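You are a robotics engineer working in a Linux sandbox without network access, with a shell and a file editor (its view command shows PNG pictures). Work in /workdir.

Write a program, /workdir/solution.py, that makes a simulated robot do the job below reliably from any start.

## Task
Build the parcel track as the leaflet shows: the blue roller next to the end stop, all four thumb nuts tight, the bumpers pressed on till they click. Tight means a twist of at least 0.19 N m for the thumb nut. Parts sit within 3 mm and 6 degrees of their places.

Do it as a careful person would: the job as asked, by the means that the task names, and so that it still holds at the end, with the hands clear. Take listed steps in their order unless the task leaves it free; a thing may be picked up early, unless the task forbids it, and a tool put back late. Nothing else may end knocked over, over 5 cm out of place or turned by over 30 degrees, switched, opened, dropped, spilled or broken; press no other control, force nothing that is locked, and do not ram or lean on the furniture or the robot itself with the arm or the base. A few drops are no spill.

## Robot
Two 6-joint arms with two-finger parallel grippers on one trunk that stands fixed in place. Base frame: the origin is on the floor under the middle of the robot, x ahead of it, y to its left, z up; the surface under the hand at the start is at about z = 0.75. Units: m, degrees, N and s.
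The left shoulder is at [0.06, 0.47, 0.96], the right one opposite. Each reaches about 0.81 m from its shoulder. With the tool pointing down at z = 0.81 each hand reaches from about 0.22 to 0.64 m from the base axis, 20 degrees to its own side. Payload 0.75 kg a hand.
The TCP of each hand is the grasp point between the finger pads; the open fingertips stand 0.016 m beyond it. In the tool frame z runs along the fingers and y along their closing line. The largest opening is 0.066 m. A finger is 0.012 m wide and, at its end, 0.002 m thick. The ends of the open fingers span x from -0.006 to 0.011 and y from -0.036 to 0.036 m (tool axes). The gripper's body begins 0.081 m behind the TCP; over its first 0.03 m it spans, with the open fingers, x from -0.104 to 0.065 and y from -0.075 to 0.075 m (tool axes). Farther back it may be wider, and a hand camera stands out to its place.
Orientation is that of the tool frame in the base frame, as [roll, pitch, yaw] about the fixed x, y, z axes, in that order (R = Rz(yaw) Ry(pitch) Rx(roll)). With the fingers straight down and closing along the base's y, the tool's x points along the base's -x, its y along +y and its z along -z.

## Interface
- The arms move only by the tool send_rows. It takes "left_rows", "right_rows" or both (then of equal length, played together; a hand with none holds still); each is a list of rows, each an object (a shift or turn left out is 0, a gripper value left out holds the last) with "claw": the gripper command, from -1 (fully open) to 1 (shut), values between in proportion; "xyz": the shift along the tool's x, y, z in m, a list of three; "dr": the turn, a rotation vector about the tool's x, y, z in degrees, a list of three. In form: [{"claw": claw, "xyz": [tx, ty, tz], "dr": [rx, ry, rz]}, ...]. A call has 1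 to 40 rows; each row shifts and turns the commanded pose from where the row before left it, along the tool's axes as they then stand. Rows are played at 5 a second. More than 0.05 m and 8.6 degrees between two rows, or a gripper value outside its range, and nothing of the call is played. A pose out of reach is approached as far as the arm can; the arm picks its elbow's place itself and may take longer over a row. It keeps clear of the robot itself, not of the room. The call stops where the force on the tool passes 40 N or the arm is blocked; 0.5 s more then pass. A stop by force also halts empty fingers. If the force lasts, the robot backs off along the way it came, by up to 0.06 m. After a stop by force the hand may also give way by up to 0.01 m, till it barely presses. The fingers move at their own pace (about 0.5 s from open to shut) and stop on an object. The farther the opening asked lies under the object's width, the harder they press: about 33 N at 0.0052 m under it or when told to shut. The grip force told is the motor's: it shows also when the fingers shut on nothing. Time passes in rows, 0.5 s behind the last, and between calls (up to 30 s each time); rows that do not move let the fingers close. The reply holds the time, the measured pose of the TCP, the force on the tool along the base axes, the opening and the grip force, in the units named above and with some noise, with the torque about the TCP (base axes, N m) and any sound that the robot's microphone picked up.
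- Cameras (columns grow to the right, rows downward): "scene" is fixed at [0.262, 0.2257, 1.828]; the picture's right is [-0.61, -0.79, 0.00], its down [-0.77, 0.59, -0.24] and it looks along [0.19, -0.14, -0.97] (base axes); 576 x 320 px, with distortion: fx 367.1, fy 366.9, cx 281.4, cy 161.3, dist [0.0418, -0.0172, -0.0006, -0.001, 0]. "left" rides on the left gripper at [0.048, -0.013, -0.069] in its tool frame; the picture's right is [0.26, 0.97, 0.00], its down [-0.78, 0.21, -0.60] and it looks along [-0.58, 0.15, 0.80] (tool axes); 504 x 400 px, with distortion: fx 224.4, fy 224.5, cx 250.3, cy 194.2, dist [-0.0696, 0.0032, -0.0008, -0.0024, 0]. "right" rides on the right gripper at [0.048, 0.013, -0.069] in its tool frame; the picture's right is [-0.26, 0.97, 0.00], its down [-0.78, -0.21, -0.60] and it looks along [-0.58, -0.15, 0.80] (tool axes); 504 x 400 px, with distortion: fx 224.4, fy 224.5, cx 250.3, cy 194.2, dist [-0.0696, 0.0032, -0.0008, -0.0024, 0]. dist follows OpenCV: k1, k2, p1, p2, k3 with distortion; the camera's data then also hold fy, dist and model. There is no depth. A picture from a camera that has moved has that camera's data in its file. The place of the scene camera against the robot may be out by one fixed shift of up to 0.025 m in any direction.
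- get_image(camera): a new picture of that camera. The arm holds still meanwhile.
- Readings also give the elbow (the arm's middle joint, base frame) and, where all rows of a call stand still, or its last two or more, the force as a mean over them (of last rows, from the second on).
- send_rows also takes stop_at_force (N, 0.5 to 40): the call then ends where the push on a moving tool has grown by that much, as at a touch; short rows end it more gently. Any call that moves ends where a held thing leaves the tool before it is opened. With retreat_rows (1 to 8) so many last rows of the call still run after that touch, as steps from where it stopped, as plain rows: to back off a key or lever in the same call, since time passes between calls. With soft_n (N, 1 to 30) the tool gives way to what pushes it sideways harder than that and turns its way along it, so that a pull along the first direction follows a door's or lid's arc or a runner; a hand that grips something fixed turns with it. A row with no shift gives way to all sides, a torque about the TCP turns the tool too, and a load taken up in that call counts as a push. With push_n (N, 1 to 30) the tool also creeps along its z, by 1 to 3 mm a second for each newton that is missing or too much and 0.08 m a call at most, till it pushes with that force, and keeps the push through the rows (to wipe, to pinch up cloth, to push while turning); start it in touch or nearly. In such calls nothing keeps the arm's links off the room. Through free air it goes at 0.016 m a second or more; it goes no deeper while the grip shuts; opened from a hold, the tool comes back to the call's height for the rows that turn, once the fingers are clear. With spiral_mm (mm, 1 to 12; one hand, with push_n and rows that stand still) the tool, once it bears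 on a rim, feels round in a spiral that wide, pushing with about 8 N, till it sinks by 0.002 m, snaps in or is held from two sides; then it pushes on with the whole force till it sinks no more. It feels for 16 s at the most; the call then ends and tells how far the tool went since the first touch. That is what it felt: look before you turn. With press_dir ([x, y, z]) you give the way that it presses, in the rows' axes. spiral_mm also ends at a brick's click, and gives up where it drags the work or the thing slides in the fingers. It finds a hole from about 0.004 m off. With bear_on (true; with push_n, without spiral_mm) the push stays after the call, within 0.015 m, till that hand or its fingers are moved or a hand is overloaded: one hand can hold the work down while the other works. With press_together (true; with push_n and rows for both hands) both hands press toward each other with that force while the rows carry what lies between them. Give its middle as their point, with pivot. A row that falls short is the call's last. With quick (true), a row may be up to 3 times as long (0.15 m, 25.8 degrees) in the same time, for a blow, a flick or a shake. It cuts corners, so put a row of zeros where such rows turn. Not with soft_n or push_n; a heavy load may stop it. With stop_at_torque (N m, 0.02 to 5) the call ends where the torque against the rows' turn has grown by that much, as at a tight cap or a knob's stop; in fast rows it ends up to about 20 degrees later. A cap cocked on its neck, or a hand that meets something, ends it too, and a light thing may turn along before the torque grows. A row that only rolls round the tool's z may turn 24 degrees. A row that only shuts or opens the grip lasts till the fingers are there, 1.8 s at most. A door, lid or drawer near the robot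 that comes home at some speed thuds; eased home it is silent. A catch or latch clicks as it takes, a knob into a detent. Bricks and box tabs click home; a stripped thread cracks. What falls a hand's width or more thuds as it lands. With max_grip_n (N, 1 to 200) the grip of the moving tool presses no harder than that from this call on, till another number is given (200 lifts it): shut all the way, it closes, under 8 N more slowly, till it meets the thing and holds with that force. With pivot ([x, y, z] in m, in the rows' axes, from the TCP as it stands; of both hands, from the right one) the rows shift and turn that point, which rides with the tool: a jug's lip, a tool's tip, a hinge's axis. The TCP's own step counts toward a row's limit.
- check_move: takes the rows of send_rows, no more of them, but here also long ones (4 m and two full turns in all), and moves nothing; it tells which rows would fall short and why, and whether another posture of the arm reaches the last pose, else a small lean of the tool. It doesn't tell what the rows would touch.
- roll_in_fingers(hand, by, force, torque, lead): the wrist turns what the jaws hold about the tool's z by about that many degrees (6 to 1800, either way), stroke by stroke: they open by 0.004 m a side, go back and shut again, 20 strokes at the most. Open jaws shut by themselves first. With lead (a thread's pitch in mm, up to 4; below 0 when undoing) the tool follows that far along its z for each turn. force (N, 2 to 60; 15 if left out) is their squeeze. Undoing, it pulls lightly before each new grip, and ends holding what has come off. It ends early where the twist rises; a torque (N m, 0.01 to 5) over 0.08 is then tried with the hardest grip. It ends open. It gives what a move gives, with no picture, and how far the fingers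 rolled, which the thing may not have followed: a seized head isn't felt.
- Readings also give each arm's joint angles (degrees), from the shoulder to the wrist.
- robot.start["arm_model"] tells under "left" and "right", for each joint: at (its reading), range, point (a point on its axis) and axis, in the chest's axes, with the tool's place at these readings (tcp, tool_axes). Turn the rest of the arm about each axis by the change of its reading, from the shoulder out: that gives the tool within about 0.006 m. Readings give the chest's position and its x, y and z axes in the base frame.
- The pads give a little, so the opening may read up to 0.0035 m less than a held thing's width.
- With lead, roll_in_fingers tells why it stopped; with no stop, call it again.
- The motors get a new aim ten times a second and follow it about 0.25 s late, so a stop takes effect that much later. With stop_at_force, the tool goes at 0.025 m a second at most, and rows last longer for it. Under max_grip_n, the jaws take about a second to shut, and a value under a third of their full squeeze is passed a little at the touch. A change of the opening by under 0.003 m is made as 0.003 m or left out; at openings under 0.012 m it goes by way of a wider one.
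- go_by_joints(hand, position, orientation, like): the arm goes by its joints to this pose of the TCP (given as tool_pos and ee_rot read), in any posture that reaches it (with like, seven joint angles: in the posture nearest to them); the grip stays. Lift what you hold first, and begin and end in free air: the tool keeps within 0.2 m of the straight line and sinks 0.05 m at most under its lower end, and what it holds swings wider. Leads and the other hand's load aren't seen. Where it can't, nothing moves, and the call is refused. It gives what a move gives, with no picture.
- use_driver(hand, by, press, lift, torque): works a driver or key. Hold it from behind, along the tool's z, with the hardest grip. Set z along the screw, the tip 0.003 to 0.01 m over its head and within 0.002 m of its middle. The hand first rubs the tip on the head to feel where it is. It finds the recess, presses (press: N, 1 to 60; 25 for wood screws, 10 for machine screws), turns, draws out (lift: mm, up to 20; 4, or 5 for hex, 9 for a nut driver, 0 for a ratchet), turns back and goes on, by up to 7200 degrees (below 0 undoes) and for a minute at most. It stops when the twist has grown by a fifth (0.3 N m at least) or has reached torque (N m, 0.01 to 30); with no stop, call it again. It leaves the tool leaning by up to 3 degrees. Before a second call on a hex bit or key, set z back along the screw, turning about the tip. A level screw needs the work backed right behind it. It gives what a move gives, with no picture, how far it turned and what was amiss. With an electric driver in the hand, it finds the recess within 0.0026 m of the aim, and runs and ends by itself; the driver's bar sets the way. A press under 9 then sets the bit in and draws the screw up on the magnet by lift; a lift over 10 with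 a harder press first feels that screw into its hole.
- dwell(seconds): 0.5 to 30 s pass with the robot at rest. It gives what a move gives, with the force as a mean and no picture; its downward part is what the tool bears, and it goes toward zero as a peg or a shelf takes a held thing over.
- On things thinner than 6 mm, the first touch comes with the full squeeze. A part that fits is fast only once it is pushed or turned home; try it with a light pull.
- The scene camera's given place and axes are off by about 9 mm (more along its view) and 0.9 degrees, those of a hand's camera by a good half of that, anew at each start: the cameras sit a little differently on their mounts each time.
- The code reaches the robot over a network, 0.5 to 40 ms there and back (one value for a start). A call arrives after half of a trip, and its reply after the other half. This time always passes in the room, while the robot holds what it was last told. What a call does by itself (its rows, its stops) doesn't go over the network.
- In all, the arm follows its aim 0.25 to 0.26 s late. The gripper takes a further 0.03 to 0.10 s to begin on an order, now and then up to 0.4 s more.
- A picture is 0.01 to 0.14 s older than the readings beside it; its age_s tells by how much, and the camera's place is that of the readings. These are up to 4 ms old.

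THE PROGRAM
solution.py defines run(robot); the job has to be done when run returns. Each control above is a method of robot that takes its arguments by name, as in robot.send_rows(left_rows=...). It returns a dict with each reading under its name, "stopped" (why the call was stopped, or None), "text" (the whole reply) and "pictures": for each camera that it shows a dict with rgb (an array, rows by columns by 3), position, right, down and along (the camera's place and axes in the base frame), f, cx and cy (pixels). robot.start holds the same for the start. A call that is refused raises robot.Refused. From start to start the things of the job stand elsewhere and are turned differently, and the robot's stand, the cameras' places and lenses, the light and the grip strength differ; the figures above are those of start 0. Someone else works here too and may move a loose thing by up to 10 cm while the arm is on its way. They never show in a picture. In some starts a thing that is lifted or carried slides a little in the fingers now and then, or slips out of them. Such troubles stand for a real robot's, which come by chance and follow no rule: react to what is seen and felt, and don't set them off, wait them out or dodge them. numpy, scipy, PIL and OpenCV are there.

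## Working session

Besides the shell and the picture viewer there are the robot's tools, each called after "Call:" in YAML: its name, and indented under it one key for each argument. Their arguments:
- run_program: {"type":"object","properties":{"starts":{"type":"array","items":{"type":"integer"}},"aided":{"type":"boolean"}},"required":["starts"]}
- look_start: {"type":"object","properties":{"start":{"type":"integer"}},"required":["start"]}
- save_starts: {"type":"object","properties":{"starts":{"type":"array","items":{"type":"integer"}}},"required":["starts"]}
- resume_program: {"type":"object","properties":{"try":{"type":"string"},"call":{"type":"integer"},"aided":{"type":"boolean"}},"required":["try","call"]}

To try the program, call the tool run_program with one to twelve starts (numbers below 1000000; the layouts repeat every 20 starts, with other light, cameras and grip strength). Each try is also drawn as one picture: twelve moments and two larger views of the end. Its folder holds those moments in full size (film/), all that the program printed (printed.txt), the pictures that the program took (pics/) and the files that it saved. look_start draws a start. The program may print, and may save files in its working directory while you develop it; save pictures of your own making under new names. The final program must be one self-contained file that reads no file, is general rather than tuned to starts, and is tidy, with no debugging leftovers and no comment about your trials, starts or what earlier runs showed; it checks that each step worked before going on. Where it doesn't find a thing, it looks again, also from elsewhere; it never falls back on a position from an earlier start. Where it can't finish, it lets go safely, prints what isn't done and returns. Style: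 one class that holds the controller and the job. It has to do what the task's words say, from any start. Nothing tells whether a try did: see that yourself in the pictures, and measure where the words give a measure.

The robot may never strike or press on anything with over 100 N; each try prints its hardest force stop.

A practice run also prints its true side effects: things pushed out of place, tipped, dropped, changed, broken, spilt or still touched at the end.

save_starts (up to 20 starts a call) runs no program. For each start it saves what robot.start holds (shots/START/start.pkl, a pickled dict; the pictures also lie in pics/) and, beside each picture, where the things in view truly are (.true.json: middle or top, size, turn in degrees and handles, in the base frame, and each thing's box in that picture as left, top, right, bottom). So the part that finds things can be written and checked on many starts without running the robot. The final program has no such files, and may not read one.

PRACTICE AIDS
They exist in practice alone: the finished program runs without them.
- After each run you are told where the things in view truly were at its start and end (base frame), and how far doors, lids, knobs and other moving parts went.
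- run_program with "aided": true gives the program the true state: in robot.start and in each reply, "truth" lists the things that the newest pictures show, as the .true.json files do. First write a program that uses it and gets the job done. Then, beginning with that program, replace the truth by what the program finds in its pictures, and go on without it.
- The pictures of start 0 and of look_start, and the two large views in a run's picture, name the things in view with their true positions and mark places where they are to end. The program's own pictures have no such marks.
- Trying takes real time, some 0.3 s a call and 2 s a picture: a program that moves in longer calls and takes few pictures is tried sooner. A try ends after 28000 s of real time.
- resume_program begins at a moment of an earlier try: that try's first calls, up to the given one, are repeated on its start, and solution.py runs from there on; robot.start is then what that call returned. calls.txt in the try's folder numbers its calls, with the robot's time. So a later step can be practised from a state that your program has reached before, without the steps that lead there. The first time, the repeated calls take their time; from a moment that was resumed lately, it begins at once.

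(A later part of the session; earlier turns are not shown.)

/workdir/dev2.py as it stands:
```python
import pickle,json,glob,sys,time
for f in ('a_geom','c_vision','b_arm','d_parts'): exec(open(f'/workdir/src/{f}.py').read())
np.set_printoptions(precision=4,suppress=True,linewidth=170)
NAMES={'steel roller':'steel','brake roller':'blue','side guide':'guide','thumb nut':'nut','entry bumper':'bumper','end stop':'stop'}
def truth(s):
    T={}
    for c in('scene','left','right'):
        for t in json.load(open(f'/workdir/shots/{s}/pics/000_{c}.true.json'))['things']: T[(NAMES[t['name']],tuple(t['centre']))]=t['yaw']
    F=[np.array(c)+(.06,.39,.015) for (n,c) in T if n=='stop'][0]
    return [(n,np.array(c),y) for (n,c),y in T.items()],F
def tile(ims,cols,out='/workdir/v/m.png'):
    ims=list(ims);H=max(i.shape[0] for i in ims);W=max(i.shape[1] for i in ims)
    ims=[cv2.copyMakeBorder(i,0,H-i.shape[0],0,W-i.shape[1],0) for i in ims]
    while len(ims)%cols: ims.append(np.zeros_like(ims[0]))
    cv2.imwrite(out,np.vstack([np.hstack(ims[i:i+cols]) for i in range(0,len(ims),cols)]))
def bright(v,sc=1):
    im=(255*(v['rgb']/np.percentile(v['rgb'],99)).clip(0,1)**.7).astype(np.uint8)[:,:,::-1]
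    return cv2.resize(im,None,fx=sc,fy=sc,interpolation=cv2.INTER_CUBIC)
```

```bash
cd /workdir && cat src/d_parts.py src/x_dev.py && cat e7.py e8.py e9.py lg.sh ed.py t34.py
```

```text
# ---------------------------------------------------------------- the kit

# Colours of each material's top and flank in a picture whose mat is as bright as given here.
PAINT = dict(mat=((100, 114, 110), (73, 76, 73)), table=((150, 142, 105), (100, 95, 70)),
             wood=((140, 110, 70), (95, 75, 48)), robot=((35, 35, 35), (30, 30, 30)),
             rail=((145, 153, 156), (65, 72, 73)), floor=((69, 75, 78), (32, 37, 36)),
             chrome=((190, 192, 192), (135, 138, 138)),
             steel=((185, 190, 190), (135, 140, 140)), peg=((130, 136, 134), (93, 97, 95)),
             black=((35, 38, 38), (35, 38, 38)), blue=((63, 107, 175), (38, 62, 100)),
             guide=((200, 170, 60), (125, 105, 35)), hole=((60, 50, 15), (60, 50, 15)),
             nut=((47, 49, 51), (25, 29, 28)), bore=((11, 12, 13), (11, 12, 13)),
             bumper=((204, 104, 47), (126, 64, 28)), stop=((155, 60, 51), (135, 50, 42)))

# The frame's origin is its middle at the height of the rails' tops; x runs across it and y along it.
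MAT_TOP, RAIL_TOP = 0.758, 0.804
RAIL_X, STUD_Y, PEG_Y, STOP_Y = 0.076, 0.115, 0.184, -0.182
SLOT_Y = 0.046 * np.arange(3, -4, -1)
STUD_TOP, PEG_TOP, FLOOR, STOP_DEPTH = 0.0235, 0.017, -0.0365, 0.026


def frame_solids():
    bottom, groove = MAT_TOP - RAIL_TOP, -0.012
    solids = [box((-0.068, 0.068), (-0.2, 0.2), (bottom, FLOOR), "floor")]
    for x in (-RAIL_X, RAIL_X):
        xs = (x - 0.008, x + 0.008)
        sides = [[(0.2, groove), (0.2, 0)]]
        for y in SLOT_Y:
            sides += [[(y + s * 0.0047, groove), (y + s * 0.0047, -0.004), (y + s * 0.0063, 0)] for s in (1, -1)]
        sides += [[(STOP_Y + s * 0.0036, groove), (STOP_Y + s * 0.0036, -0.003), (STOP_Y + s * 0.0055, 0)]
                  for s in (1, -1)] + [[(-0.2, groove), (-0.2, 0)]]
        solids += [polyhedron([(a, b, c) for a in xs for b, c in first + second], "rail")
                   for first, second in zip(sides[::2], sides[1::2])]
        solids += [box(xs, (-0.2, 0.2), (bottom, -STOP_DEPTH), "rail"),
                   box(xs, (STOP_Y + 0.0036, 0.2), (-STOP_DEPTH, groove), "rail"),
                   box(xs, (-0.2, STOP_Y - 0.0036), (-STOP_DEPTH, groove), "rail"),
                   box(np.sign(x) * np.array([0.0845, 0.087]), (STOP_Y - 0.012, STOP_Y + 0.012), (bottom, 0), "rail")]
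        solids += [cylinder((x, y, 0), (x, y, STUD_TOP), 0.0025, "steel", step=0.0015) for y in (-STUD_Y, STUD_Y)]
        solids.append(cylinder((x, PEG_Y, 0), (x, PEG_Y, PEG_TOP), 0.0037, "peg", rims=(0,), step=0.0015))
    return solids


def bench_solids():
    """Mat, table and the ledge behind them, in the frame's axes."""
    top = MAT_TOP - RAIL_TOP
    return [box((-0.275, 0.124), (-0.44, 0.44), (top - 0.008, top), "mat", edges=False),
            box((-0.29, 0.6), (-0.8, 0.8), (top - 0.05, top - 0.008), "table", edges=False),
            box((0.124, 0.133), (-0.44, 0.44), (top, top + 0.026), "wood", edges=False)]


def roller_solids(paint):
    return [cylinder((-0.064, 0, 0), (0.064, 0, 0), 0.013, paint, step=0.002),
            cylinder((-0.0655, 0, 0), (0.0655, 0, 0), 0.0098, "black", sides=False, step=0.001),
            cylinder((-0.0822, 0, 0), (0.0822, 0, 0), 0.0039, "chrome", step=0.0015)]


def bore(x, top, radius, paint):
    return cylinder((x, 0, top - 0.002), (x, 0, top + 0.00005), radius, paint, rims=(1,), sides=False, step=0.001)


# Each part has its origin in its middle, its length along x and its width, between the fingers, along y.
KINDS = dict(
    steel=dict(solids=roller_solids("chrome"), count=6, size=(0.166, 0.026, 0.026), spins=EX),
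    blue=dict(solids=roller_solids("blue"), count=1, size=(0.166, 0.026, 0.026), spins=EX),
    stop=dict(solids=[box((-0.083, 0.083), (-0.003, 0.003), (-0.031, 0.031), "stop")],
              count=1, size=(0.166, 0.006, 0.062), spins=None),
    guide=dict(solids=[box((-0.155, 0.155), (-0.0075, 0.0075), (-0.007, 0.007), "guide")]
               + [bore(x, 0.007, 0.0037, "hole") for x in (-STUD_Y, STUD_Y)],
               count=2, size=(0.31, 0.015, 0.014), spins=None),
    nut=dict(solids=[cylinder((0, 0, -0.0025), (0, 0, 0.009), 0.0126, "nut", step=0.0015),
                     cylinder((0, 0, -0.009), (0, 0, -0.0025), 0.008, "nut", rims=(), sides=False),
                     bore(0, 0.009, 0.0032, "bore")],
             count=4, size=(0.025, 0.025, 0.018), spins=EZ),
    bumper=dict(solids=[cylinder((0, 0, -0.011), (0, 0, 0.011), 0.0126, "bumper", step=0.0015)],
                count=2, size=(0.025, 0.025, 0.022), spins=EZ))


def variants(kind, step=1.0):
    """Turns that leave a part looking the same and that a grasp may make use of."""
    if kind in ("nut", "bumper"):
        return [pose(rotation=turn(EZ, a)) for a in np.arange(0, 360, 10 * step)]
    rolls = np.arange(-36, 37, 4 * step) if kind in ("steel", "blue") else [0]
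    return [pose(rotation=turn(EZ, a) @ turn(EX, b)) for a in (0, 180) for b in rolls]


def grasp(kind, lean, offset=0.0, roll=0.0):
    """The tool's pose on a part: leaning along it, offset from its middle and rolled about its length."""
    height, depth, lowest = dict(steel=(0, 0.007, -0.008), blue=(0, 0.007, -0.008), stop=(0.021, 0.008, 0.011),
                                 guide=(0, 0.005, -0.0045), nut=(0.003, 0.007, -0.005),
                                 bumper=(0.002, 0.008, -0.006))[kind]
    if roll:
        depth, lowest = 0.008, -1
    R = turn(EY, -lean) @ DOWN
    T = pose((offset, 0, height) - R @ (0.0025, 0, 0.016 - depth), R)
    T[2, 3] += max(0, lowest - carry(T, [(-0.0022, 0, 0.016), (0.0071, 0, 0.016)])[:, 2].min())
    return pose(rotation=turn(EX, roll)) @ T


def level(T, kind):
    """The pose of a part that lies flat, with the heading and place that T has."""
    heading = np.arctan2(T[1, 0], T[0, 0]) if kind not in ("nut", "bumper") else 0.0
    return pose(T[:3, 3], about_z(heading))


import pickle,time
np.set_printoptions(precision=4,suppress=True,linewidth=170)
NAMES={'steel roller':'steel','brake roller':'blue','side guide':'guide','thumb nut':'nut','entry bumper':'bumper','end stop':'stop'}
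STD='clock,tool_pos,ee_rot,contact_force,torque,opening,gripper_force,joint angles,elbow,chest position,chest axes,truth,mean force,right joints allow a turn about the tool\'s z of,left joints allow a turn about the tool\'s z of,'.split(',')
def mmdeg(d): return '[%s|%s]'%(' '.join('%.1f'%(x*1e3) for x in d[:3]),' '.join('%.1f'%np.degrees(x) for x in d[3:]))
class Dev(ParcelTrack):
    def __init__(s,robot,state=None):
        s.n=0;s.truth=[];s.moves=[];s.sends=[];s.logf=open('log.txt','w');s.calls=0
        class R:
            start=robot.start
            def __getattr__(_,k):
                def f(**kw):
                    r=getattr(robot,k)(**kw);s.calls+=1;s.truth=r.get('truth',s.truth)
                    if k=='get_image': s.raw=r['pictures'][kw['camera']]
                    else:
                        ex=[l for l in r['text'].split('\n') if l.split(':')[0].replace('left_','').replace('right_','') not in STD]
                        if ex or r['stopped']: s.log('  TEXT',k,ex,r['stopped'])
                    return r
                return f
        if state: s.__dict__.update(state);s.robot=R();s.moves=[];s.sends=[]
        else: super().__init__(R())
    def checkpoint(s,tag):
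        d={k:v for k,v in s.__dict__.items() if k not in('robot','logf','moves','sends','raw')};d['last']={k:v for k,v in s.last.items() if k!='pictures'}
        pickle.dump(d,open('ck_%s.pkl'%tag,'wb'));s.log('CHECKPOINT',tag)
    def believe(s,hand,aim):
        if hand in s.aim: s.log('  BELIEVE',hand,np.round(np.degrees(aim-s.aim[hand]),1))
        super().believe(hand,aim)
    def log(s,*a): print('%d %.0f'%(s.calls,s.last['clock']),*a,file=s.logf,flush=True)
    def picture(s,eye):
        v=super().picture(eye);s.n+=1;v['n']=s.n
        im=(255*(v['rgb']/np.percentile(v['rgb'],99)).clip(0,1)**.7).astype(np.uint8)[:,:,::-1]
        v['im']=cv2.resize(im,None,fx=2,fy=2,interpolation=cv2.INTER_CUBIC);s.flush(v)
        pickle.dump(dict(raw=s.raw,eye=eye,truth=s.truth,state={k:getattr(s,k) for k in('q','opening','held','mount','aim')},cov=s.cov.astype(np.float32),bodies={k:{a:b for a,b in d.items() if a!='solids'} for k,d in s.bodies.items()}),open('v%03d.pkl'%s.n,'wb'))
        return v
    def flush(s,v): cv2.imwrite('v%03d.jpg'%v['n'],v['im'] if v['name'][0]=='s' else v['im'][::-1,::-1])
    def err(s,name):
        k=s.bodies[name].get('kind');p=s.where(name)[:3,3]
        c=[np.array(t['centre']) for t in s.truth if NAMES.get(t['name'])==k]
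        return np.round((p-min(c,key=lambda c:np.linalg.norm(c-p)))*1e3,1) if c else ''
    def tru(s,name):
        k=s.bodies[name].get('kind');p=s.where(name)[:3,3];c=[t for t in s.truth if NAMES.get(t['name'])==k]
        return {a:b for a,b in min(c,key=lambda t:np.linalg.norm(np.array(t['centre'])-p)).items() if a not in('box','name','size')} if c else None
    def measure(s,v,name,*a,**k):
        t=time.process_time();r=super().measure(v,name,*a,**k);f=v['fit']
        s.log('  v%03d'%v['n'],v['name'][0],name,'ok' if r else 'NO','%.2f'%f['share'],f['count'],mmdeg(f['twist']),'far %.1f'%f.get('far',0),'SHIFTED' if f['shifted'] else '',s.err(name) if 'kind' in s.bodies[name] else '','%.1fs'%(time.process_time()-t))
        for p,g in zip(f.get('pixels',[]),f.get('good',[])): cv2.circle(v['im'],tuple(np.round(((p+.5)*2-.5)*16).astype(int)),18,((0,255,0) if name=='frame' else (255,255,0)) if g else (0,0,255),-1,cv2.LINE_AA,4)
        s.flush(v);return r
    def drive(s,hand,path,free=True,claw=None,again=True):
        q0=s.q[hand];way=s.lead(hand,path)[1];super().drive(hand,path,free,claw,again)
        s.moves.append((hand,q0,path[-1],s.aim[hand],s.q[hand],way,len(path),free,s.held[hand],s.last[hand+'_contact_force']))
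        s.log('    drive',hand[0],len(path),mmdeg(difference(s.where(hand),s.tool_at(hand,path[-1]))),np.round(np.degrees(s.q[hand]-path[-1]),2),way.astype(int),'F',s.last[hand+'_contact_force'])
    def send(s,hand,aims,claws=None,**k):
        q0=s.q[hand];a0=s.aim[hand];super().send(hand,aims,claws,**k)
        s.sends.append(dict(hand=hand,q0=q0,a0=a0,aims=aims,q=s.q[hand],F=s.last[hand+'_contact_force'],T=s.last[hand+'_torque'],t=s.last['clock'],call=s.calls,held=s.held[hand],op=s.opening[hand]))
    def dump(s):
        pickle.dump(s.sends,open('sends.pkl','wb'))
        pickle.dump(s.moves,open('moves.pkl','wb'))
        for h in HANDS: s.log(h,'offset',np.round(np.degrees(s.bodies[h]['offset']),2),'base',mmdeg(difference(s.where(h+' base'),shoulder(h))),'mount',mmdeg(difference(s.bodies[h+' camera']['pose'],s.mount[h])))
        if 'frame' in s.bodies: s.log('frame',mmdeg(difference(s.where('frame'),np.eye(4))))
def traced(n):
    def f(s,*a,**k):
        s.log('>',n,*[x for x in a if isinstance(x,(str,float,int))]);r=getattr(ParcelTrack,n)(s,*a,**k)
        if n=='plan' and r[1] is not None: s.log('  plan %.1f'%r[0],'grasp',np.round(r[1][:3,3]*1e3),'tool z',np.round((r[2]@r[1])[:3,2],2),'q',np.round(np.degrees(s.solve(a[0],r[2]@r[1]))))
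        if n in('jaws','press','relax'): s.log('    op',s.opening[a[0]],s.last[a[0]+'_gripper_force'],'F',s.last[a[0]+'_contact_force'],s.last[a[0]+'_torque'],'at',np.round(s.where(a[0])[:3,3],4))
        if n=='height_over': s.log('    height %.1f'%(r*1e3))
        return r
    setattr(Dev,n,f)
for n in 'fetch grip find_fingers find_frame learn_arm spot plan pick insert thread line_up release jaws press relax park height_over travel hand_over fit_roller fit_stop fit_guide fit_nut fit_bumper screw refind set_down'.split():
    if hasattr(ParcelTrack,n): traced(n)
def run(robot):
    import base64,zlib
    s=Dev(robot,pickle.loads(zlib.decompress(base64.b64decode(STATE))) if 'STATE' in globals() else None)
    try: experiment(s)
    except Exception:
        import traceback;print(traceback.format_exc().splitlines()[-1]);s.log(traceback.format_exc())
    s.dump()
def experiment(s):
    s.prepare();s.dump();s.checkpoint('prep')
    F=s.where('frame')
    def do(n,se,entry,up=0):
        h=s.fetch(n,F@raised(se,up));s.insert(h,n,se,entry,up);s.log('TRUTH',s.tru(n),'est',np.round((inverse(s.where('frame'))@s.where(n))[:3,3]*1e3,1))
    do(s.parts('stop')[0],pose((0,STOP_Y,0.031-STOP_DEPTH)),STOP_DEPTH);s.checkpoint('stop')
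    gs=sorted(s.parts('guide'),key=lambda n:-s.where(n)[0,3])
    do(gs[0],pose((RAIL_X,0,.007),turn(EZ,90)),STUD_TOP,.014);s.checkpoint('g1')
    do(gs[1],pose((-RAIL_X,0,.007),turn(EZ,90)),STUD_TOP,.004)
    for h in HANDS: s.park(h)
    s.picture('scene');s.checkpoint('g2')
def experiment(s):
    F=s.where('frame');h='right'
    seat=pose((-RAIL_X,-STUD_Y,0.023));entry=.0095
    n=max(s.parts('nut'),key=lambda n:s.where(n)[1,3]-s.where(n)[0,3])
    h=s.fetch(n,F@raised(seat,entry),['right']);b=s.bodies[n]
    G=inverse(b['pose']);c=carry(F,seat[:3,3])
    sc,a0,a1=s.arc(h,c,G,s.relief());s.log('arc',sc,a0,a1,'G',G[:3,2:].T)
    over=s.line_up(h,n,seat,entry,pose(c,turn(EZ,a0)))
    def rep(tag):
        s.look(h,n);t=s.tru(n);s.log(tag,'h %.1f'%(s.height_over(n,seat)*1e3),'true',np.round((np.array(t['centre'])-[.384,-.155,.827])*1e3,1),t['yaw'],t['tilt'],'F',s.last[h+'_contact_force'],'tw %.2f'%s.twist(h),'op',s.opening[h],s.last[h+'_gripper_force'])
    rep('above');s.checkpoint('nut')
    for z in(.011,.008,.005,.002):
        s.glide(h,over(z),.003,free=False);rep('down %g'%z)
    G=inverse(b['pose']);G=pose(rotation=turn(EZ,0))@G
    for k in range(10):
        c=s.where(n)[:3,3].copy();c[:2]=carry(s.where('frame'),seat[:3,3])[:2]
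        s.swing(h,c-(0,0,.002 if k==0 else 0),G,a0,a1,.0005,free=False);rep('stroke %d'%k)
        s.jaws(h,s.room('nut'));rep('open')
        s.swing(h,s.where(n)[:3,3]*(0,0,1)+c*(1,1,0),G,a1,a0);s.jaws(h,0,max_grip_n=15);rep('shut')
def experiment(s):
    for h in HANDS: s.jump(h,s.solve(h,s.home(h)))
    s.jump('right',s.solve('right',pose((0.42,-0.06,0.92),DOWN)))
    s.jaws('right',.025)
    T=s.gaze('left',np.array([.42,-.06,1.0]),.24,-90,75);s.log(s.effort('left',T))
    s.jump('left',joints_for(inverse(shoulder('left'))@T))
    for a in(0,-45,-90):
        s.jump('right',s.solve('right',pose((0.42,-0.06,0.92),turn(EZ,a+20)@DOWN)));s.picture('left')
    s.jump('right',s.solve('right',pose((0.42,-0.06,0.92),DOWN)));s.picture('left')
#!/bin/bash
# lg.sh run from to : compact log between call numbers
awk -v a=$2 -v b=$3 '$1+0>=a && $1+0<=b' runs/$1/log.txt | grep -vE "> (plan|travel|height_over|jaws|relax|park)" | sed -E 's/ \[[-0-9. ]+\] \[[-01 ]+\] F/ F/; s/ +/ /g; s/ [0-9.]+s$//' | cut -c1-${4:-150}
def sub(f,a,b):
    f='/workdir/'+f;s=open(f).read();assert s.count(a)==1,(f,a,s.count(a));open(f,'w').write(s.replace(a,b))
def repl(f,start,end,new):
    f='/workdir/'+f;s=open(f).read();assert s.count(start)==1,(start,s.count(start));i=s.index(start);j=s.index(end,i+1) if end else len(s);open(f,'w').write(s[:i]+new+s[j:])
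import cv2,numpy as np,sys
ims=[]
for n in sys.argv[2:]:
    i=cv2.imread('runs/%s/v%03d.jpg'%(sys.argv[1],int(n)));ims.append(i[300:700,330:730])
while len(ims)%4: ims.append(ims[0]*0)
cv2.imwrite('v/m.png',np.vstack([np.hstack(ims[i:i+4]) for i in range(0,len(ims),4)]))
```

```bash
cd /workdir && cat src/c_vision.py && cat fake.py && ls runs runs/015_start7
```

```text
# ---------------------------------------------------------------- shapes

def polyhedron(corners, paint, edges=True, step=0.003):
    """A convex solid: its planes, and points with directions along its edges."""
    corners = np.asarray(corners, float)
    planes = np.unique(np.round(ConvexHull(corners).equations, 7) + 0.0, axis=0)
    on = np.abs(corners @ planes[:, :3].T + planes[:, 3]) < 1e-6
    points, tangents = [np.zeros((0, 3))], [np.zeros((0, 3))]
    for i, j in itertools.combinations(range(len(corners)), 2):
        if edges and (on[i] & on[j]).sum() >= 2:
            span = corners[j] - corners[i]
            n = max(1, round(np.linalg.norm(span) / step))
            points.append(corners[i] + np.outer((np.arange(n) + 0.5) / n, span))
            tangents.append(np.tile(unit(span), (n, 1)))
    return dict(planes=planes, tube=None, paint=paint, points=np.vstack(points), tangents=np.vstack(tangents),
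                hull=corners)


def box(xs, ys, zs, paint, **options):
    return polyhedron(list(itertools.product(xs, ys, zs)), paint, **options)


def cylinder(a, b, radius, paint, rims=(0, 1), sides=True, step=0.003):
    """A round solid from a to b. Its side outline depends on the view and is made in outline()."""
    a, b = np.asarray(a, float), np.asarray(b, float)
    axis = unit(b - a)
    u = unit(np.cross(axis, EX if abs(axis[0]) < 0.9 else EY))
    angles = np.linspace(0, 2 * np.pi, max(14, round(2 * np.pi * radius / step)), endpoint=False)
    ring = np.outer(np.cos(angles), u) + np.outer(np.sin(angles), np.cross(axis, u))
    n = max(2, round(np.linalg.norm(b - a) / step)) if sides else 0
    return dict(planes=np.array([np.r_[-axis, axis @ a], np.r_[axis, -axis @ b]]), tube=(a, axis, radius),
                paint=paint, spine=a + np.outer((np.arange(n) + 0.5) / max(n, 1), b - a),
                points=np.vstack([np.zeros((0, 3))] + [(a, b)[k] + radius * ring for k in rims]),
                tangents=np.vstack([np.zeros((0, 3))] + [np.cross(axis, ring) for _ in rims]),
                hull=np.vstack([a + 1.03 * radius * ring, b + 1.03 * radius * ring]))


def skin(solids, step):
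    """Points all over the surfaces of some solids."""
    points = []
    for s in solids:
        for a, b, c in s["hull"][ConvexHull(s["hull"]).simplices]:
            n = int(max(np.linalg.norm(b - a), np.linalg.norm(c - a)) / step) + 2
            u, v = (w.reshape(-1, 1) for w in np.meshgrid(*[np.linspace(0, 1, n)] * 2))
            points.append(a + u * (b - a + v * (c - b)))
    points = np.vstack(points)
    points = points[np.unique(np.round(points / step), axis=0, return_index=True)[1]]
    return np.vstack([points] + [s["hull"] for s in solids])


def gap(solids, points):
    """Roughly the least distance from any of the points to some flat-faced solids."""
    return min((points @ s["planes"][:, :3].T + s["planes"][:, 3]).max(1).min() for s in solids)


def outline(solids, eye):
    """Points and directions of all edges that may show from eye (in the solids' own frame)."""
    points, tangents = [s["points"] for s in solids], [s["tangents"] for s in solids]
    for s in solids:
        if s["tube"] is not None and len(s["spine"]):
            a, axis, radius = s["tube"]
            out = eye - a - axis * ((eye - a) @ axis)
            cosine = min(1.0, radius / np.linalg.norm(out))
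            for side in (-1, 1):
                offset = cosine * unit(out) + side * np.sqrt(1 - cosine ** 2) * np.cross(axis, unit(out))
                points.append(s["spine"] + radius * offset)
                tangents.append(np.tile(axis, (len(s["spine"]), 1)))
    return np.vstack(points), np.vstack(tangents)


def cast(things, eye, rays):
    """Distance, expected colour and shininess of what each ray meets first among things = [(solids, pose)]."""
    depth, shiny = np.full(len(rays), np.inf), np.zeros(len(rays), bool)
    colour = np.full((len(rays), 3), np.nan)
    for solids, T in things:
        o, v = carry(inverse(T), eye), rays @ T[:3, :3]
        for s in solids:
            slope, gap = v @ s["planes"][:, :3].T, s["planes"][:, :3] @ o + s["planes"][:, 3]
            t = -gap / np.where(np.abs(slope) < 1e-12, 1e-12, slope)
            entries = np.where(slope <= -1e-12, t, -np.inf)
            near, far = entries.max(1), np.where(slope > -1e-12, t, np.inf).min(1)
            side = np.zeros(len(rays), bool)
            if s["tube"] is not None:
                a, axis, radius = s["tube"]
                w, f = o - a - axis * ((o - a) @ axis), v - np.outer(v @ axis, axis)
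                A, B = (f * f).sum(1) + 1e-12, f @ w
                root = B * B - A * (w @ w - radius ** 2)
                first = (-B - np.sqrt(np.abs(root))) / A
                side = first > near
                near = np.maximum(near, first)
                far = np.where(root > 0, np.minimum(far, (-B + np.sqrt(np.abs(root))) / A), -np.inf)
            hit = np.flatnonzero((near < far) & (near > 0) & (near < depth))
            if not len(hit):
                continue
            normal = s["planes"][entries[hit].argmax(1), :3]
            if s["tube"] is not None:
                normal = np.where(side[hit, None], (w + f[hit] * near[hit, None]) / radius, normal)
            top, flank = np.array(PAINT[s["paint"]], float)
            depth[hit], shiny[hit] = near[hit], s["paint"] == "chrome"
            colour[hit] = flank + np.maximum(normal @ T[2, :3], 0)[:, None] ** 2 * (top - flank)
            if s["paint"] == "chrome":
                colour[hit] += 230 * ((normal * f[hit]).sum(1) / np.sqrt(A[hit]))[:, None] ** 12
    return depth, colour, shiny


# ---------------------------------------------------------------- pictures

def make_view(picture):
    """A picture with its lens, its given pose and its brightness-normalised colour gradients."""
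    u, _, v = np.linalg.svd(np.array([picture["right"], picture["down"], picture["along"]], float).T)
    rgb = np.asarray(picture["rgb"], np.float32)
    light = cv2.GaussianBlur(rgb.mean(2), (0, 0), 3.0)[..., None] + 0.12 * rgb.mean()
    fine, coarse = ([cv2.Sobel(cv2.GaussianBlur(rgb, (0, 0), blur), cv2.CV_32F, *d, ksize=3, scale=gain / 8) / light
                     for d in ((1, 0), (0, 1))] for blur, gain in ((0.8, 1), (3.0, 1.5)))
    return dict(rgb=rgb, fine=fine, coarse=coarse, given=pose(picture["position"], u @ v),
                focal=np.array([picture["f"], picture.get("fy", picture["f"])], float),
                centre=np.array([picture["cx"], picture["cy"]], float),
                dist=np.array(picture.get("dist", [0] * 5), float))


def project(view, Q):
    """Pixels of points given in the camera's frame; points far outside the view land far outside the picture."""
    k1, k2, p1, p2, k3 = view["dist"].tolist()
    z = np.maximum(Q[..., 2], 1e-4)
    x, y = Q[..., 0] / z, Q[..., 1] / z
    r2 = np.minimum(x * x + y * y, 2.6)
    k = 1 + r2 * (k1 + r2 * (k2 + r2 * k3))
    bent = np.stack([x * k + 2 * p1 * x * y + p2 * (r2 + 2 * x * x),
                     y * k + p1 * (r2 + 2 * y * y) + 2 * p2 * x * y], -1)
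    return bent * view["focal"] + view["centre"]


def sight(view, pixels):
    """Unit rays in the camera's frame through the given pixels."""
    pixels = np.asarray(pixels, float)
    Q = np.concatenate([(pixels - view["centre"]) / view["focal"], np.ones(pixels.shape[:-1] + (1,))], -1)
    for _ in range(12):
        Q[..., :2] += (pixels - project(view, Q)) / view["focal"]
    return Q / np.linalg.norm(Q, axis=-1, keepdims=True)


def sample(image, pixels):
    pixels = np.clip(pixels, -9, 2000).astype(np.float32)
    return cv2.remap(image, pixels[..., 0], pixels[..., 1], cv2.INTER_LINEAR)


def within(view, pixels, margin=3):
    size = np.array(view["rgb"].shape[1::-1])
    return ((pixels > margin) & (pixels < size - 1 - margin)).all(-1)


def expected_edges(view, camera, targets, others, limit=700):
    """Edge points of the targets that should show, with their normals in the picture and their colour steps."""
    eye, to_camera = camera[:3, 3], inverse(camera)
    found = [(outline(solids, carry(inverse(T), eye)), T) for solids, T in targets]
    P = np.vstack([carry(T, o[0]) for o, T in found])
    along = np.vstack([o[1] @ T[:3, :3].T for o, T in found])
    uv = project(view, carry(to_camera, P))
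    tangent = project(view, carry(to_camera, P + 1e-4 * along)) - uv
    length = np.linalg.norm(tangent, axis=1)
    distance = np.linalg.norm(P - eye, axis=1)
    keep = within(view, uv) & (length * distance > 0.2e-4 * view["focal"][0])
    if "blind" in view:
        keep &= sample(view["blind"], uv[None])[0] == 0 if len(uv) else keep
    P, uv, distance = P[keep], uv[keep], distance[keep]
    normal = tangent[keep] @ [[0, 1], [-1, 0]] / length[keep, None]
    keep = cast(targets + others, eye, (P - eye) / distance[:, None])[0] > distance - 0.0008
    P, uv, normal = P[keep], uv[keep], normal[keep]
    rays = sight(view, np.vstack([uv + 1.2 * normal, uv - 1.2 * normal])) @ camera[:3, :3].T
    _, colour, shiny = cast(targets + others, eye, rays)
    (ahead, behind), either = np.split(colour, 2), np.logical_xor(*np.split(shiny, 2))
    step = (ahead - behind) / (0.5 * (ahead + behind).mean(1, keepdims=True) + 12)
    either &= ~(np.linalg.norm(step, axis=1) > 1.0)
    step[either] = 0.3
    size = np.nan_to_num(np.linalg.norm(step, axis=1))
    keep = np.flatnonzero((size > 0.3) & ~np.logical_and(*np.split(shiny, 2)))
    cells = np.c_[np.round(uv[keep] / 2.5), np.round(normal[keep] * 1.4)]
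    keep = keep[np.sort(np.unique(cells, axis=0, return_index=True)[1])]
    keep = keep[np.linspace(0, len(keep) - 1, min(limit, len(keep))).astype(int)]
    return dict(P=P[keep], normal=normal[keep], step=step[keep] / size[keep, None], either=either[keep])


def response(view, edges, pixels, scale="fine"):
    """How strongly each edge's colour step shows at pixels (edges by candidates by 2)."""
    du, dv = (np.einsum("nkc,nc->nk", sample(g, pixels), edges["step"]) for g in view[scale])
    value = du * edges["normal"][:, :1] + dv * edges["normal"][:, 1:]
    value = np.where(edges["either"][:, None], 0.8 * np.abs(value), value)
    skew = np.abs(dv * edges["normal"][:, :1] - du * edges["normal"][:, 1:])
    if "blind" in view:
        value = value * (sample(view["blind"], pixels) == 0)
    return value, skew


def pixel_jacobian(view, camera, P, centre):
    to_camera = inverse(camera)
    uv = project(view, carry(to_camera, P))
    moves = [np.tile(e, (len(P), 1)) for e in np.eye(3)] + [np.cross(e, P - centre) for e in np.eye(3)]
    return uv, np.stack([(project(view, carry(to_camera, P + 1e-5 * m)) - uv) / 1e-5 for m in moves], -1)


def align(view, camera, targets, others, centre, prior, tries=1500):
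    """Move the targets as one body about centre till their edges lie on those of the picture.

    Returns the twist, the information that the picture gives on it, the share of the expected edges
    that were found, and their number."""
    rng = np.random.default_rng(0)
    values, vectors = np.linalg.eigh(prior)
    root = vectors * np.sqrt(np.maximum(values, 0))
    nothing = dict(twist=np.zeros(6), information=np.zeros((6, 6)), share=0.0, count=0)

    def linear(edges, z):
        twist = root @ z
        return pixel_jacobian(view, camera, carry(motion(twist, centre), edges["P"]), centre + twist[:3])

    def edges_at(z):
        """The edges to expect; those that alone pin down some direction count for more."""
        M = motion(root @ z, centre)
        edges = expected_edges(view, camera, [(s, M @ T) for s, T in targets], others)
        edges["P"] = carry(inverse(M), edges["P"])
        J = np.einsum("nd,ndk->nk", edges["normal"], linear(edges, z)[1]) @ root
        leverage = (J @ np.linalg.inv(J.T @ J + 0.25 * len(J) * np.eye(6) + 1e-9 * np.eye(6)) * J).sum(1)
        edges["worth"] = 0.4 + 0.6 * np.minimum(leverage * len(J) / (leverage.sum() + 1e-9), 4)
        return edges

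    def refine(edges, z, windows):
        for window in windows:
            uv, J = linear(edges, z)
            J = np.einsum("nd,ndk->nk", edges["normal"], J) @ root
            offsets = np.arange(-window - 1, window + 1.01, 0.5)
            value, skew = response(view, edges, uv[:, None] + offsets[None, :, None] * edges["normal"][:, None])
            before, middle, after = value[:, :-2], value[:, 1:-1], value[:, 2:]
            peak = (middle >= before) & (middle > after) & (middle > 0.025 + 1.2 * skew[:, 1:-1])
            merit = peak * np.sqrt(np.clip(middle, 0, 0.3)) * np.exp(-0.5 * (offsets[1:-1] / (0.7 * window)) ** 2)
            rows, k = np.arange(len(uv)), merit.argmax(1)
            a, b, c = before[rows, k], middle[rows, k], after[rows, k]
            miss = offsets[k + 1] + 0.25 * np.clip((a - c) / np.minimum(a - 2 * b + c, -1e-9), -1, 1)
            trust = (merit[rows, k] > 0) * np.clip(b / 0.1, 0, 1)
            dz = np.zeros(6)
            for _ in range(4):
                left = miss - J @ dz
                weight = trust / (1 + (left / (0.25 * window)) ** 2) ** 2
                H = (J.T * weight) @ J / (0.4 * window) ** 2
                dz = np.linalg.solve(H + np.eye(6), (J.T * weight) @ miss / (0.4 * window) ** 2 - z)
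            z = z + dz
        return z, weight, (trust > 0) & (np.abs(miss - J @ dz) < 1.0)

    edges = edges_at(np.zeros(6))
    if len(edges["P"]) < 8:
        return nothing
    few = {k: v[::1 + len(v) // 260] for k, v in edges.items()}
    J = linear(few, np.zeros(6))[1] @ root
    wander = np.sqrt((J ** 2).sum((1, 2)).mean())
    guesses = [np.zeros(6)]
    if wander > 1.5:
        Q = carry(inverse(camera), few["P"]).astype(np.float32)
        moves = (np.array([lever(arm)[:3] for arm in few["P"] - centre]) @ root).astype(np.float32)
        moves = np.einsum("dc,ndk->nkc", camera[:3, :3].astype(np.float32), moves)
        pool = np.vstack([np.zeros(6), 1.3 * rng.standard_normal((tries, 6))])
        for reach, narrowing in ((1, 0.35), (0.35, 0.18), (0.18, 0.08), (0.08, 0.04), (0, None)):
            if narrowing and reach * wander < 1:
                continue
            value, skew = response(view, few, project(view, Q[:, None] + pool.astype(np.float32) @ moves),
                                   "coarse" if reach * wander > 4 else "fine")
            score = few["worth"] @ np.clip(value - 0.7 * skew, -0.02, 0.1) / 0.1 - (pool ** 2).sum(1)
            best = pool[np.argsort(-score)[:40]]
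            if narrowing:
                pool = np.vstack([best, np.repeat(best, tries // 40, 0)
                                  + narrowing * rng.standard_normal((tries // 40 * 40, 6))])
        for z in best:
            if len(guesses) < 6 and all(np.sqrt(((J @ (z - g)) ** 2).sum(1).mean()) > 2 for g in guesses):
                guesses.append(z)
    fits = [refine(few, z, (5, 4, 3, 2.5, 2)) for z in guesses]
    z = max(fits, key=lambda f: f[1] @ few["worth"] - 0.5 * f[0] @ f[0])[0]
    for windows in ((3, 2.5, 2), (2, 2, 2)):
        edges = edges_at(z)
        if len(edges["P"]) < 8:
            return nothing
        z, weight, good = refine(edges, z, windows)
    uv, J = linear(edges, z)
    J = np.einsum("nd,ndk->nk", edges["normal"], J)
    information = (J.T * weight) @ J / (0.4 ** 2 * (1 + weight.sum() / 25))
    return dict(twist=root @ z, information=information, share=float(np.average(good, weights=edges["worth"])),
                count=int(good.sum()), pixels=uv, good=good, far=float(np.linalg.norm(z)))


def tone(colours):
    """Colours as logarithmic brightness and two weightier hue differences."""
    r, g, b = np.moveaxis(np.log(np.asarray(colours, np.float32) + 8), -1, 0)
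    return np.stack([(r + g + b) / 3, 1.6 * (r - g), 1.2 * (g - b)], -1).astype(np.float32)


def search(view, camera, solids, height, region, yaws, hidden=None, cell=0.002):
    """Look for a thing that lies on the mat, by comparing the picture's ground plan with rendered templates.

    region is ((x from, x to), (y from, y to)). Returns the grid's points with the best score and yaw at each."""
    radius = max(np.linalg.norm(s["hull"], axis=1).max() for s in solids) + 0.012
    xs, ys = (np.arange(a - radius, b + radius, cell) for a, b in region)
    grid = np.stack(np.meshgrid(xs, ys, [height], indexing="ij"), -1)[:, :, 0]
    pixels = project(view, carry(inverse(camera), grid))
    seen = within(view, pixels)
    if hidden is not None:
        seen &= sample(hidden, pixels) == 0

    def contrast(colours):
        ground = cv2.medianBlur(np.clip(colours, 0, 255).astype(np.uint8), 2 * round(0.05 / cell) + 1)
        return tone(colours) - tone(ground)

    plan = contrast(sample(view["rgb"], pixels)) * seen[..., None]
    power = (plan ** 2).sum(-1)
    middle = np.r_[np.mean(region, axis=1), height]
    steps = np.arange(-round(radius / cell), round(radius / cell) + 1) * cell
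    patch = np.stack(np.meshgrid(steps, steps, [0], indexing="ij"), -1)[:, :, 0]
    rays = (patch + middle - camera[:3, 3]).reshape(-1, 3)
    rays /= np.linalg.norm(rays, axis=1, keepdims=True)
    blur = max(0.6, 0.7 * np.linalg.norm(middle - camera[:3, 3]) / view["focal"][0] / cell)
    best, angle = np.zeros(seen.shape), np.zeros(seen.shape)

    def slide(image, kernel):
        return cv2.filter2D(image, -1, np.ascontiguousarray(kernel, np.float32), borderType=cv2.BORDER_CONSTANT)

    for yaw in yaws:
        colour = cast([(solids, pose(middle, turn(EZ, yaw)))], camera[:3, 3], rays)[1].reshape(patch.shape)
        body = ~np.isnan(colour[..., 0])
        colour[~body] = PAINT["mat"][0]
        template = cv2.GaussianBlur(colour, (0, 0), blur)
        template = contrast(template) if body.sum() * cell ** 2 > 0.02 else tone(template) - tone(PAINT["mat"][0])
        window = cv2.dilate(body.astype(np.float32), disc(round(0.007 / cell)))
        match = sum(slide(np.ascontiguousarray(plan[..., c]), template[..., c] * window) for c in range(3))
        score = 2 * match / (slide(power, window) + ((template ** 2).sum(-1) * window).sum())
        angle[score > best] = yaw
        best = np.maximum(best, score)
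    inside = np.all([(grid[..., k] >= a) & (grid[..., k] <= b) for k, (a, b) in enumerate(region)], axis=0)
    peaks = inside & (best > 0.25) & (best >= cv2.dilate(best, disc(3)))
    order = np.argsort(-best[peaks])[:60]
    return [(score, pose(point, turn(EZ, yaw)))
            for score, point, yaw in zip(best[peaks][order], grid[peaks][order], angle[peaks][order])]


def disc(radius):
    return cv2.getStructuringElement(cv2.MORPH_ELLIPSE, (2 * radius + 1, 2 * radius + 1))


# offline smoke test: kinematic robot, start pictures
import pickle,os,sys
exec(open('/workdir/solution.py').read())
from dev2 import truth
class Fake:
    Refused=Exception
    def __init__(s,n):
        s.start=pickle.load(open(f'/workdir/shots/{n}/start.pkl','rb'));s.d=dict(s.start);s.T={h:ParcelTrack.reading(s.start,h) for h in HANDS};s.t=0
    def rep(s):
        for h in HANDS:
            a=joints_for(inverse(shoulder(h))@s.T[h]);q=a+friction_band(a).mean(0);T=shoulder(h)@chain(q)[0]
            s.d[h+'_tool_pos']=T[:3,3];s.d[h+'_ee_rot']=Rotation.from_matrix(T[:3,:3]).as_euler('xyz',degrees=True);s.d[h+'_joint angles']=np.insert(np.degrees(q)*SENSE[h],2,0)
        s.d['clock']=s.t;return dict(s.d)
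    def go_by_joints(s,hand,position,orientation,like): s.T[hand]=pose(position,Rotation.from_euler('xyz',orientation,degrees=True).as_matrix());return s.rep()
    def send_rows(s,**k):
        for h in HANDS:
            for r in k.get(h+'_rows',[]):
                assert np.linalg.norm(r['xyz'])<.05 and np.linalg.norm(r['dr'])<8.6
                s.T[h]=s.T[h]@pose(r['xyz'],Rotation.from_rotvec(r['dr'],degrees=True).as_matrix());s.d[h+'_opening']=.033*(1-r['claw']);s.t+=.2
        s.t+=.5;return s.rep()
    def get_image(s,camera): return s.start
def setup(n,F=None):
    os.makedirs('/tmp/fk',exist_ok=True);os.chdir('/tmp/fk');s=Dev(Fake(n));th,F0=truth(n);F=F0 if F is None else np.r_[F,RAIL_TOP]
    for h in HANDS: s.jump(h,s.solve(h,s.home(h)))
    s.add('frame',None,pose(F),spread(1,.1),solids=frame_solids())
    for k,c,y in th: s.enter(k,pose(c+F-F0,turn(EZ,y+(0 if k=='guide' else 90))))
    return s
if __name__=='__main__':
    s=setup(int(sys.argv[1]));s.look=lambda *a:True;s.holds=lambda *a:True;s.prepare=lambda:None;s.height_over=lambda *a:0;s.picture=lambda e:None;s.checkpoint=lambda t:0
    t=time.time();experiment(s);print(time.time()-t,s.robot.start['clock'],s.last['clock'],s.calls)
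runs:
002_start1
003_start16
004_start10
005_start11
005_start13
006_start11
006_start7
007_start11
007_start7
008_start11
008_start7
009_start11
010_start11
011_start11
012_start11
013_start11
014_start11
014_start7
015_start7
016_start13

runs/015_start7:
calls.txt
ck_nut.pkl
film
film.png
log.txt
moves.pkl
pics
printed.txt
sends.pkl
solution.py
v037.jpg
v037.pkl
v038.jpg
v038.pkl
v039.jpg
v039.pkl
v040.jpg
v040.pkl
v041.jpg
v041.pkl
v042.jpg
v042.pkl
v043.jpg
v043.pkl
v044.jpg
v044.pkl
v045.jpg
v045.pkl
v046.jpg
v046.pkl
v047.jpg
v047.pkl
v048.jpg
v048.pkl
v049.jpg
v049.pkl
v050.jpg
v050.pkl
v051.jpg
v051.pkl
v052.jpg
v052.pkl
v053.jpg
v053.pkl
v054.jpg
v054.pkl
v055.jpg
v055.pkl
v056.jpg
v056.pkl
v057.jpg
v057.pkl
v058.jpg
v058.pkl
v059.jpg
v059.pkl
v060.jpg
v060.pkl
v061.jpg
v061.pkl
v062.jpg
v062.pkl
v063.jpg
v063.pkl
v064.jpg
v064.pkl
v065.jpg
v065.pkl
v066.jpg
v066.pkl
v067.jpg
v067.pkl
v068.jpg
v068.pkl
v069.jpg
v069.pkl
v070.jpg
v070.pkl
v071.jpg
v071.pkl
v072.jpg
v072.pkl
v073.jpg
v073.pkl
v074.jpg
v074.pkl
```

```bash
cd /workdir && grep -E "stroke|open|shut|down|above|arc" runs/015_start7/log.txt | cut -c1-190; cat runs/015_start7/printed.txt | head -30; tail -8 runs/015_start7/calls.txt | cut -c1-200
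```

```text
129 210 arc 14.925235481489667 -240 -390 G [[-0.0002 -0.     -1.    ]
134 218 above h 13.5 true [ 0.  1. 13.] 0.0 1 F [-1.7, -3.4, 2.4] tw -0.00 op 0.0248 32.0
136 220 down 0.011 h 10.1 true [ 0.  1. 10.] 0.0 1 F [0.8, -0.4, 1.8] tw 0.02 op 0.0248 32.4
138 221 down 0.008 h 9.7 true [0. 2. 9.] 0.0 1 F [-0.4, -1.3, 2.2] tw 0.03 op 0.0248 31.4
140 223 down 0.005 h 8.5 true [1. 2. 8.] 0.0 0 F [0.5, 1.1, 10.7] tw -0.01 op 0.0248 31.6
142 225 down 0.002 h 8.1 true [1. 1. 8.] 0.0 0 F [-2.9, -4.0, 13.2] tw -0.04 op 0.0248 32.0
144 230 stroke 0 h 4.3 true [1. 0. 6.] -158.0 0 F [1.7, 1.7, -3.7] tw 0.09 op 0.0245 32.4
146 232 open h 5.5 true [1. 0. 6.] -158.0 0 F [8.0, 6.4, -2.5] tw 0.04 op 0.0355 0.1
149 240 shut h 6.2 true [1. 0. 6.] -159.0 0 F [4.6, 4.2, 0.5] tw 0.01 op 0.0248 15.8
151 245 stroke 1 h 3.7 true [1. 0. 5.] 50.0 0 F [3.1, 1.9, 0.5] tw 0.07 op 0.0248 15.2
153 247 open h 4.0 true [1. 0. 5.] 50.0 0 F [3.0, 3.4, -2.7] tw 0.01 op 0.0357 0.2
156 254 shut h 5.1 true [1. 0. 5.] 50.0 0 F [5.5, 5.4, -0.3] tw -0.02 op 0.0248 15.6
158 260 stroke 2 h 2.9 true [1. 0. 5.] -102.0 0 F [4.6, 4.1, 0.2] tw 0.09 op 0.0245 15.4
160 262 open h 3.9 true [1. 0. 5.] -102.0 0 F [7.2, 7.1, -2.8] tw 0.07 op 0.0355 0.2
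163 269 shut h 3.3 true [1. 0. 5.] -102.0 0 F [5.2, 6.5, 0.9] tw 0.02 op 0.0245 15.9
165 275 stroke 3 h 2.9 true [1. 0. 4.] 108.0 0 F [5.8, 6.1, 0.0] tw 0.08 op 0.0245 15.7
167 276 open h 3.2 true [1. 0. 4.] 107.0 0 F [6.6, 6.2, -2.9] tw 0.01 op 0.0355 0.0
170 284 shut h 2.6 true [1. 0. 4.] 106.0 0 F [6.1, 7.1, -0.5] tw 0.04 op 0.0245 15.8
172 290 stroke 4 h 2.1 true [1. 0. 4.] -44.0 0 F [6.4, 5.4, -1.1] tw 0.04 op 0.0245 15.6
174 291 open h 2.4 true [1. 0. 4.] -44.0 0 F [5.7, 5.1, -2.5] tw 0.02 op 0.0355 0.0
177 298 shut h 3.2 true [1. 0. 4.] -44.0 0 F [2.6, 1.8, -3.1] tw 0.09 op 0.0245 15.4
179 304 stroke 5 h 2.5 true [1. 0. 3.] 166.0 0 F [5.0, 5.6, -0.1] tw 0.12 op 0.0245 15.6
181 306 open h 2.6 true [1. 0. 3.] 166.0 0 F [6.1, 4.9, -3.0] tw 0.02 op 0.0355 0.1
184 313 shut h 3.7 true [1. 0. 3.] 165.0 0 F [6.8, 6.9, -0.1] tw -0.03 op 0.0245 15.6
186 319 stroke 6 h 1.5 true [1. 0. 3.] 15.0 0 F [7.6, 6.9, -0.7] tw 0.05 op 0.0245 15.9
188 321 open h 2.0 true [1. 0. 3.] 15.0 0 F [4.8, 5.0, -1.9] tw 0.05 op 0.0355 0.0
191 328 shut h 3.4 true [1. 0. 3.] 15.0 0 F [6.0, 5.0, 0.2] tw 0.02 op 0.0245 15.8
193 334 stroke 7 h 0.4 true [1. 0. 3.] -135.0 0 F [4.7, 6.4, -0.1] tw 0.07 op 0.0245 15.8
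195 336 open h 0.9 true [1. 0. 3.] -135.0 0 F [5.1, 4.9, -2.0] tw -0.00 op 0.0355 0.1
198 343 shut h 3.0 true [1. 0. 3.] -135.0 0 F [2.5, 2.7, -2.3] tw 0.01 op 0.0245 16.1
200 349 stroke 8 h 0.2 true [1. 0. 2.] 75.0 0 F [6.2, 6.6, 0.8] tw 0.08 op 0.0245 15.4
202 350 open h 0.4 true [1. 0. 2.] 75.0 0 F [5.5, 5.5, -2.4] tw 0.06 op 0.0355 0.1
205 358 shut h 1.8 true [1. 0. 2.] 75.0 0 F [4.7, 5.9, -0.1] tw 0.01 op 0.0245 15.6
207 363 stroke 9 h 0.8 true [1. 0. 2.] -75.0 0 F [7.7, 6.0, 0.0] tw 0.06 op 0.0245 16.0
209 365 open h 1.9 true [1. 0. 2.] -75.0 0 F [6.8, 6.7, -3.0] tw -0.04 op 0.0355 0.1
212 372 shut h 2.4 true [1. 0. 2.] -75.0 0 F [2.9, 2.2, -2.1] tw 0.05 op 0.0245 15.9
205 357.5 s get_image
206 363.1 s send_rows
207 363.1 s get_image
208 364.8 s send_rows
209 364.8 s get_image
210 370.4 s send_rows
211 372.2 s send_rows
212 372.2 s get_image
```

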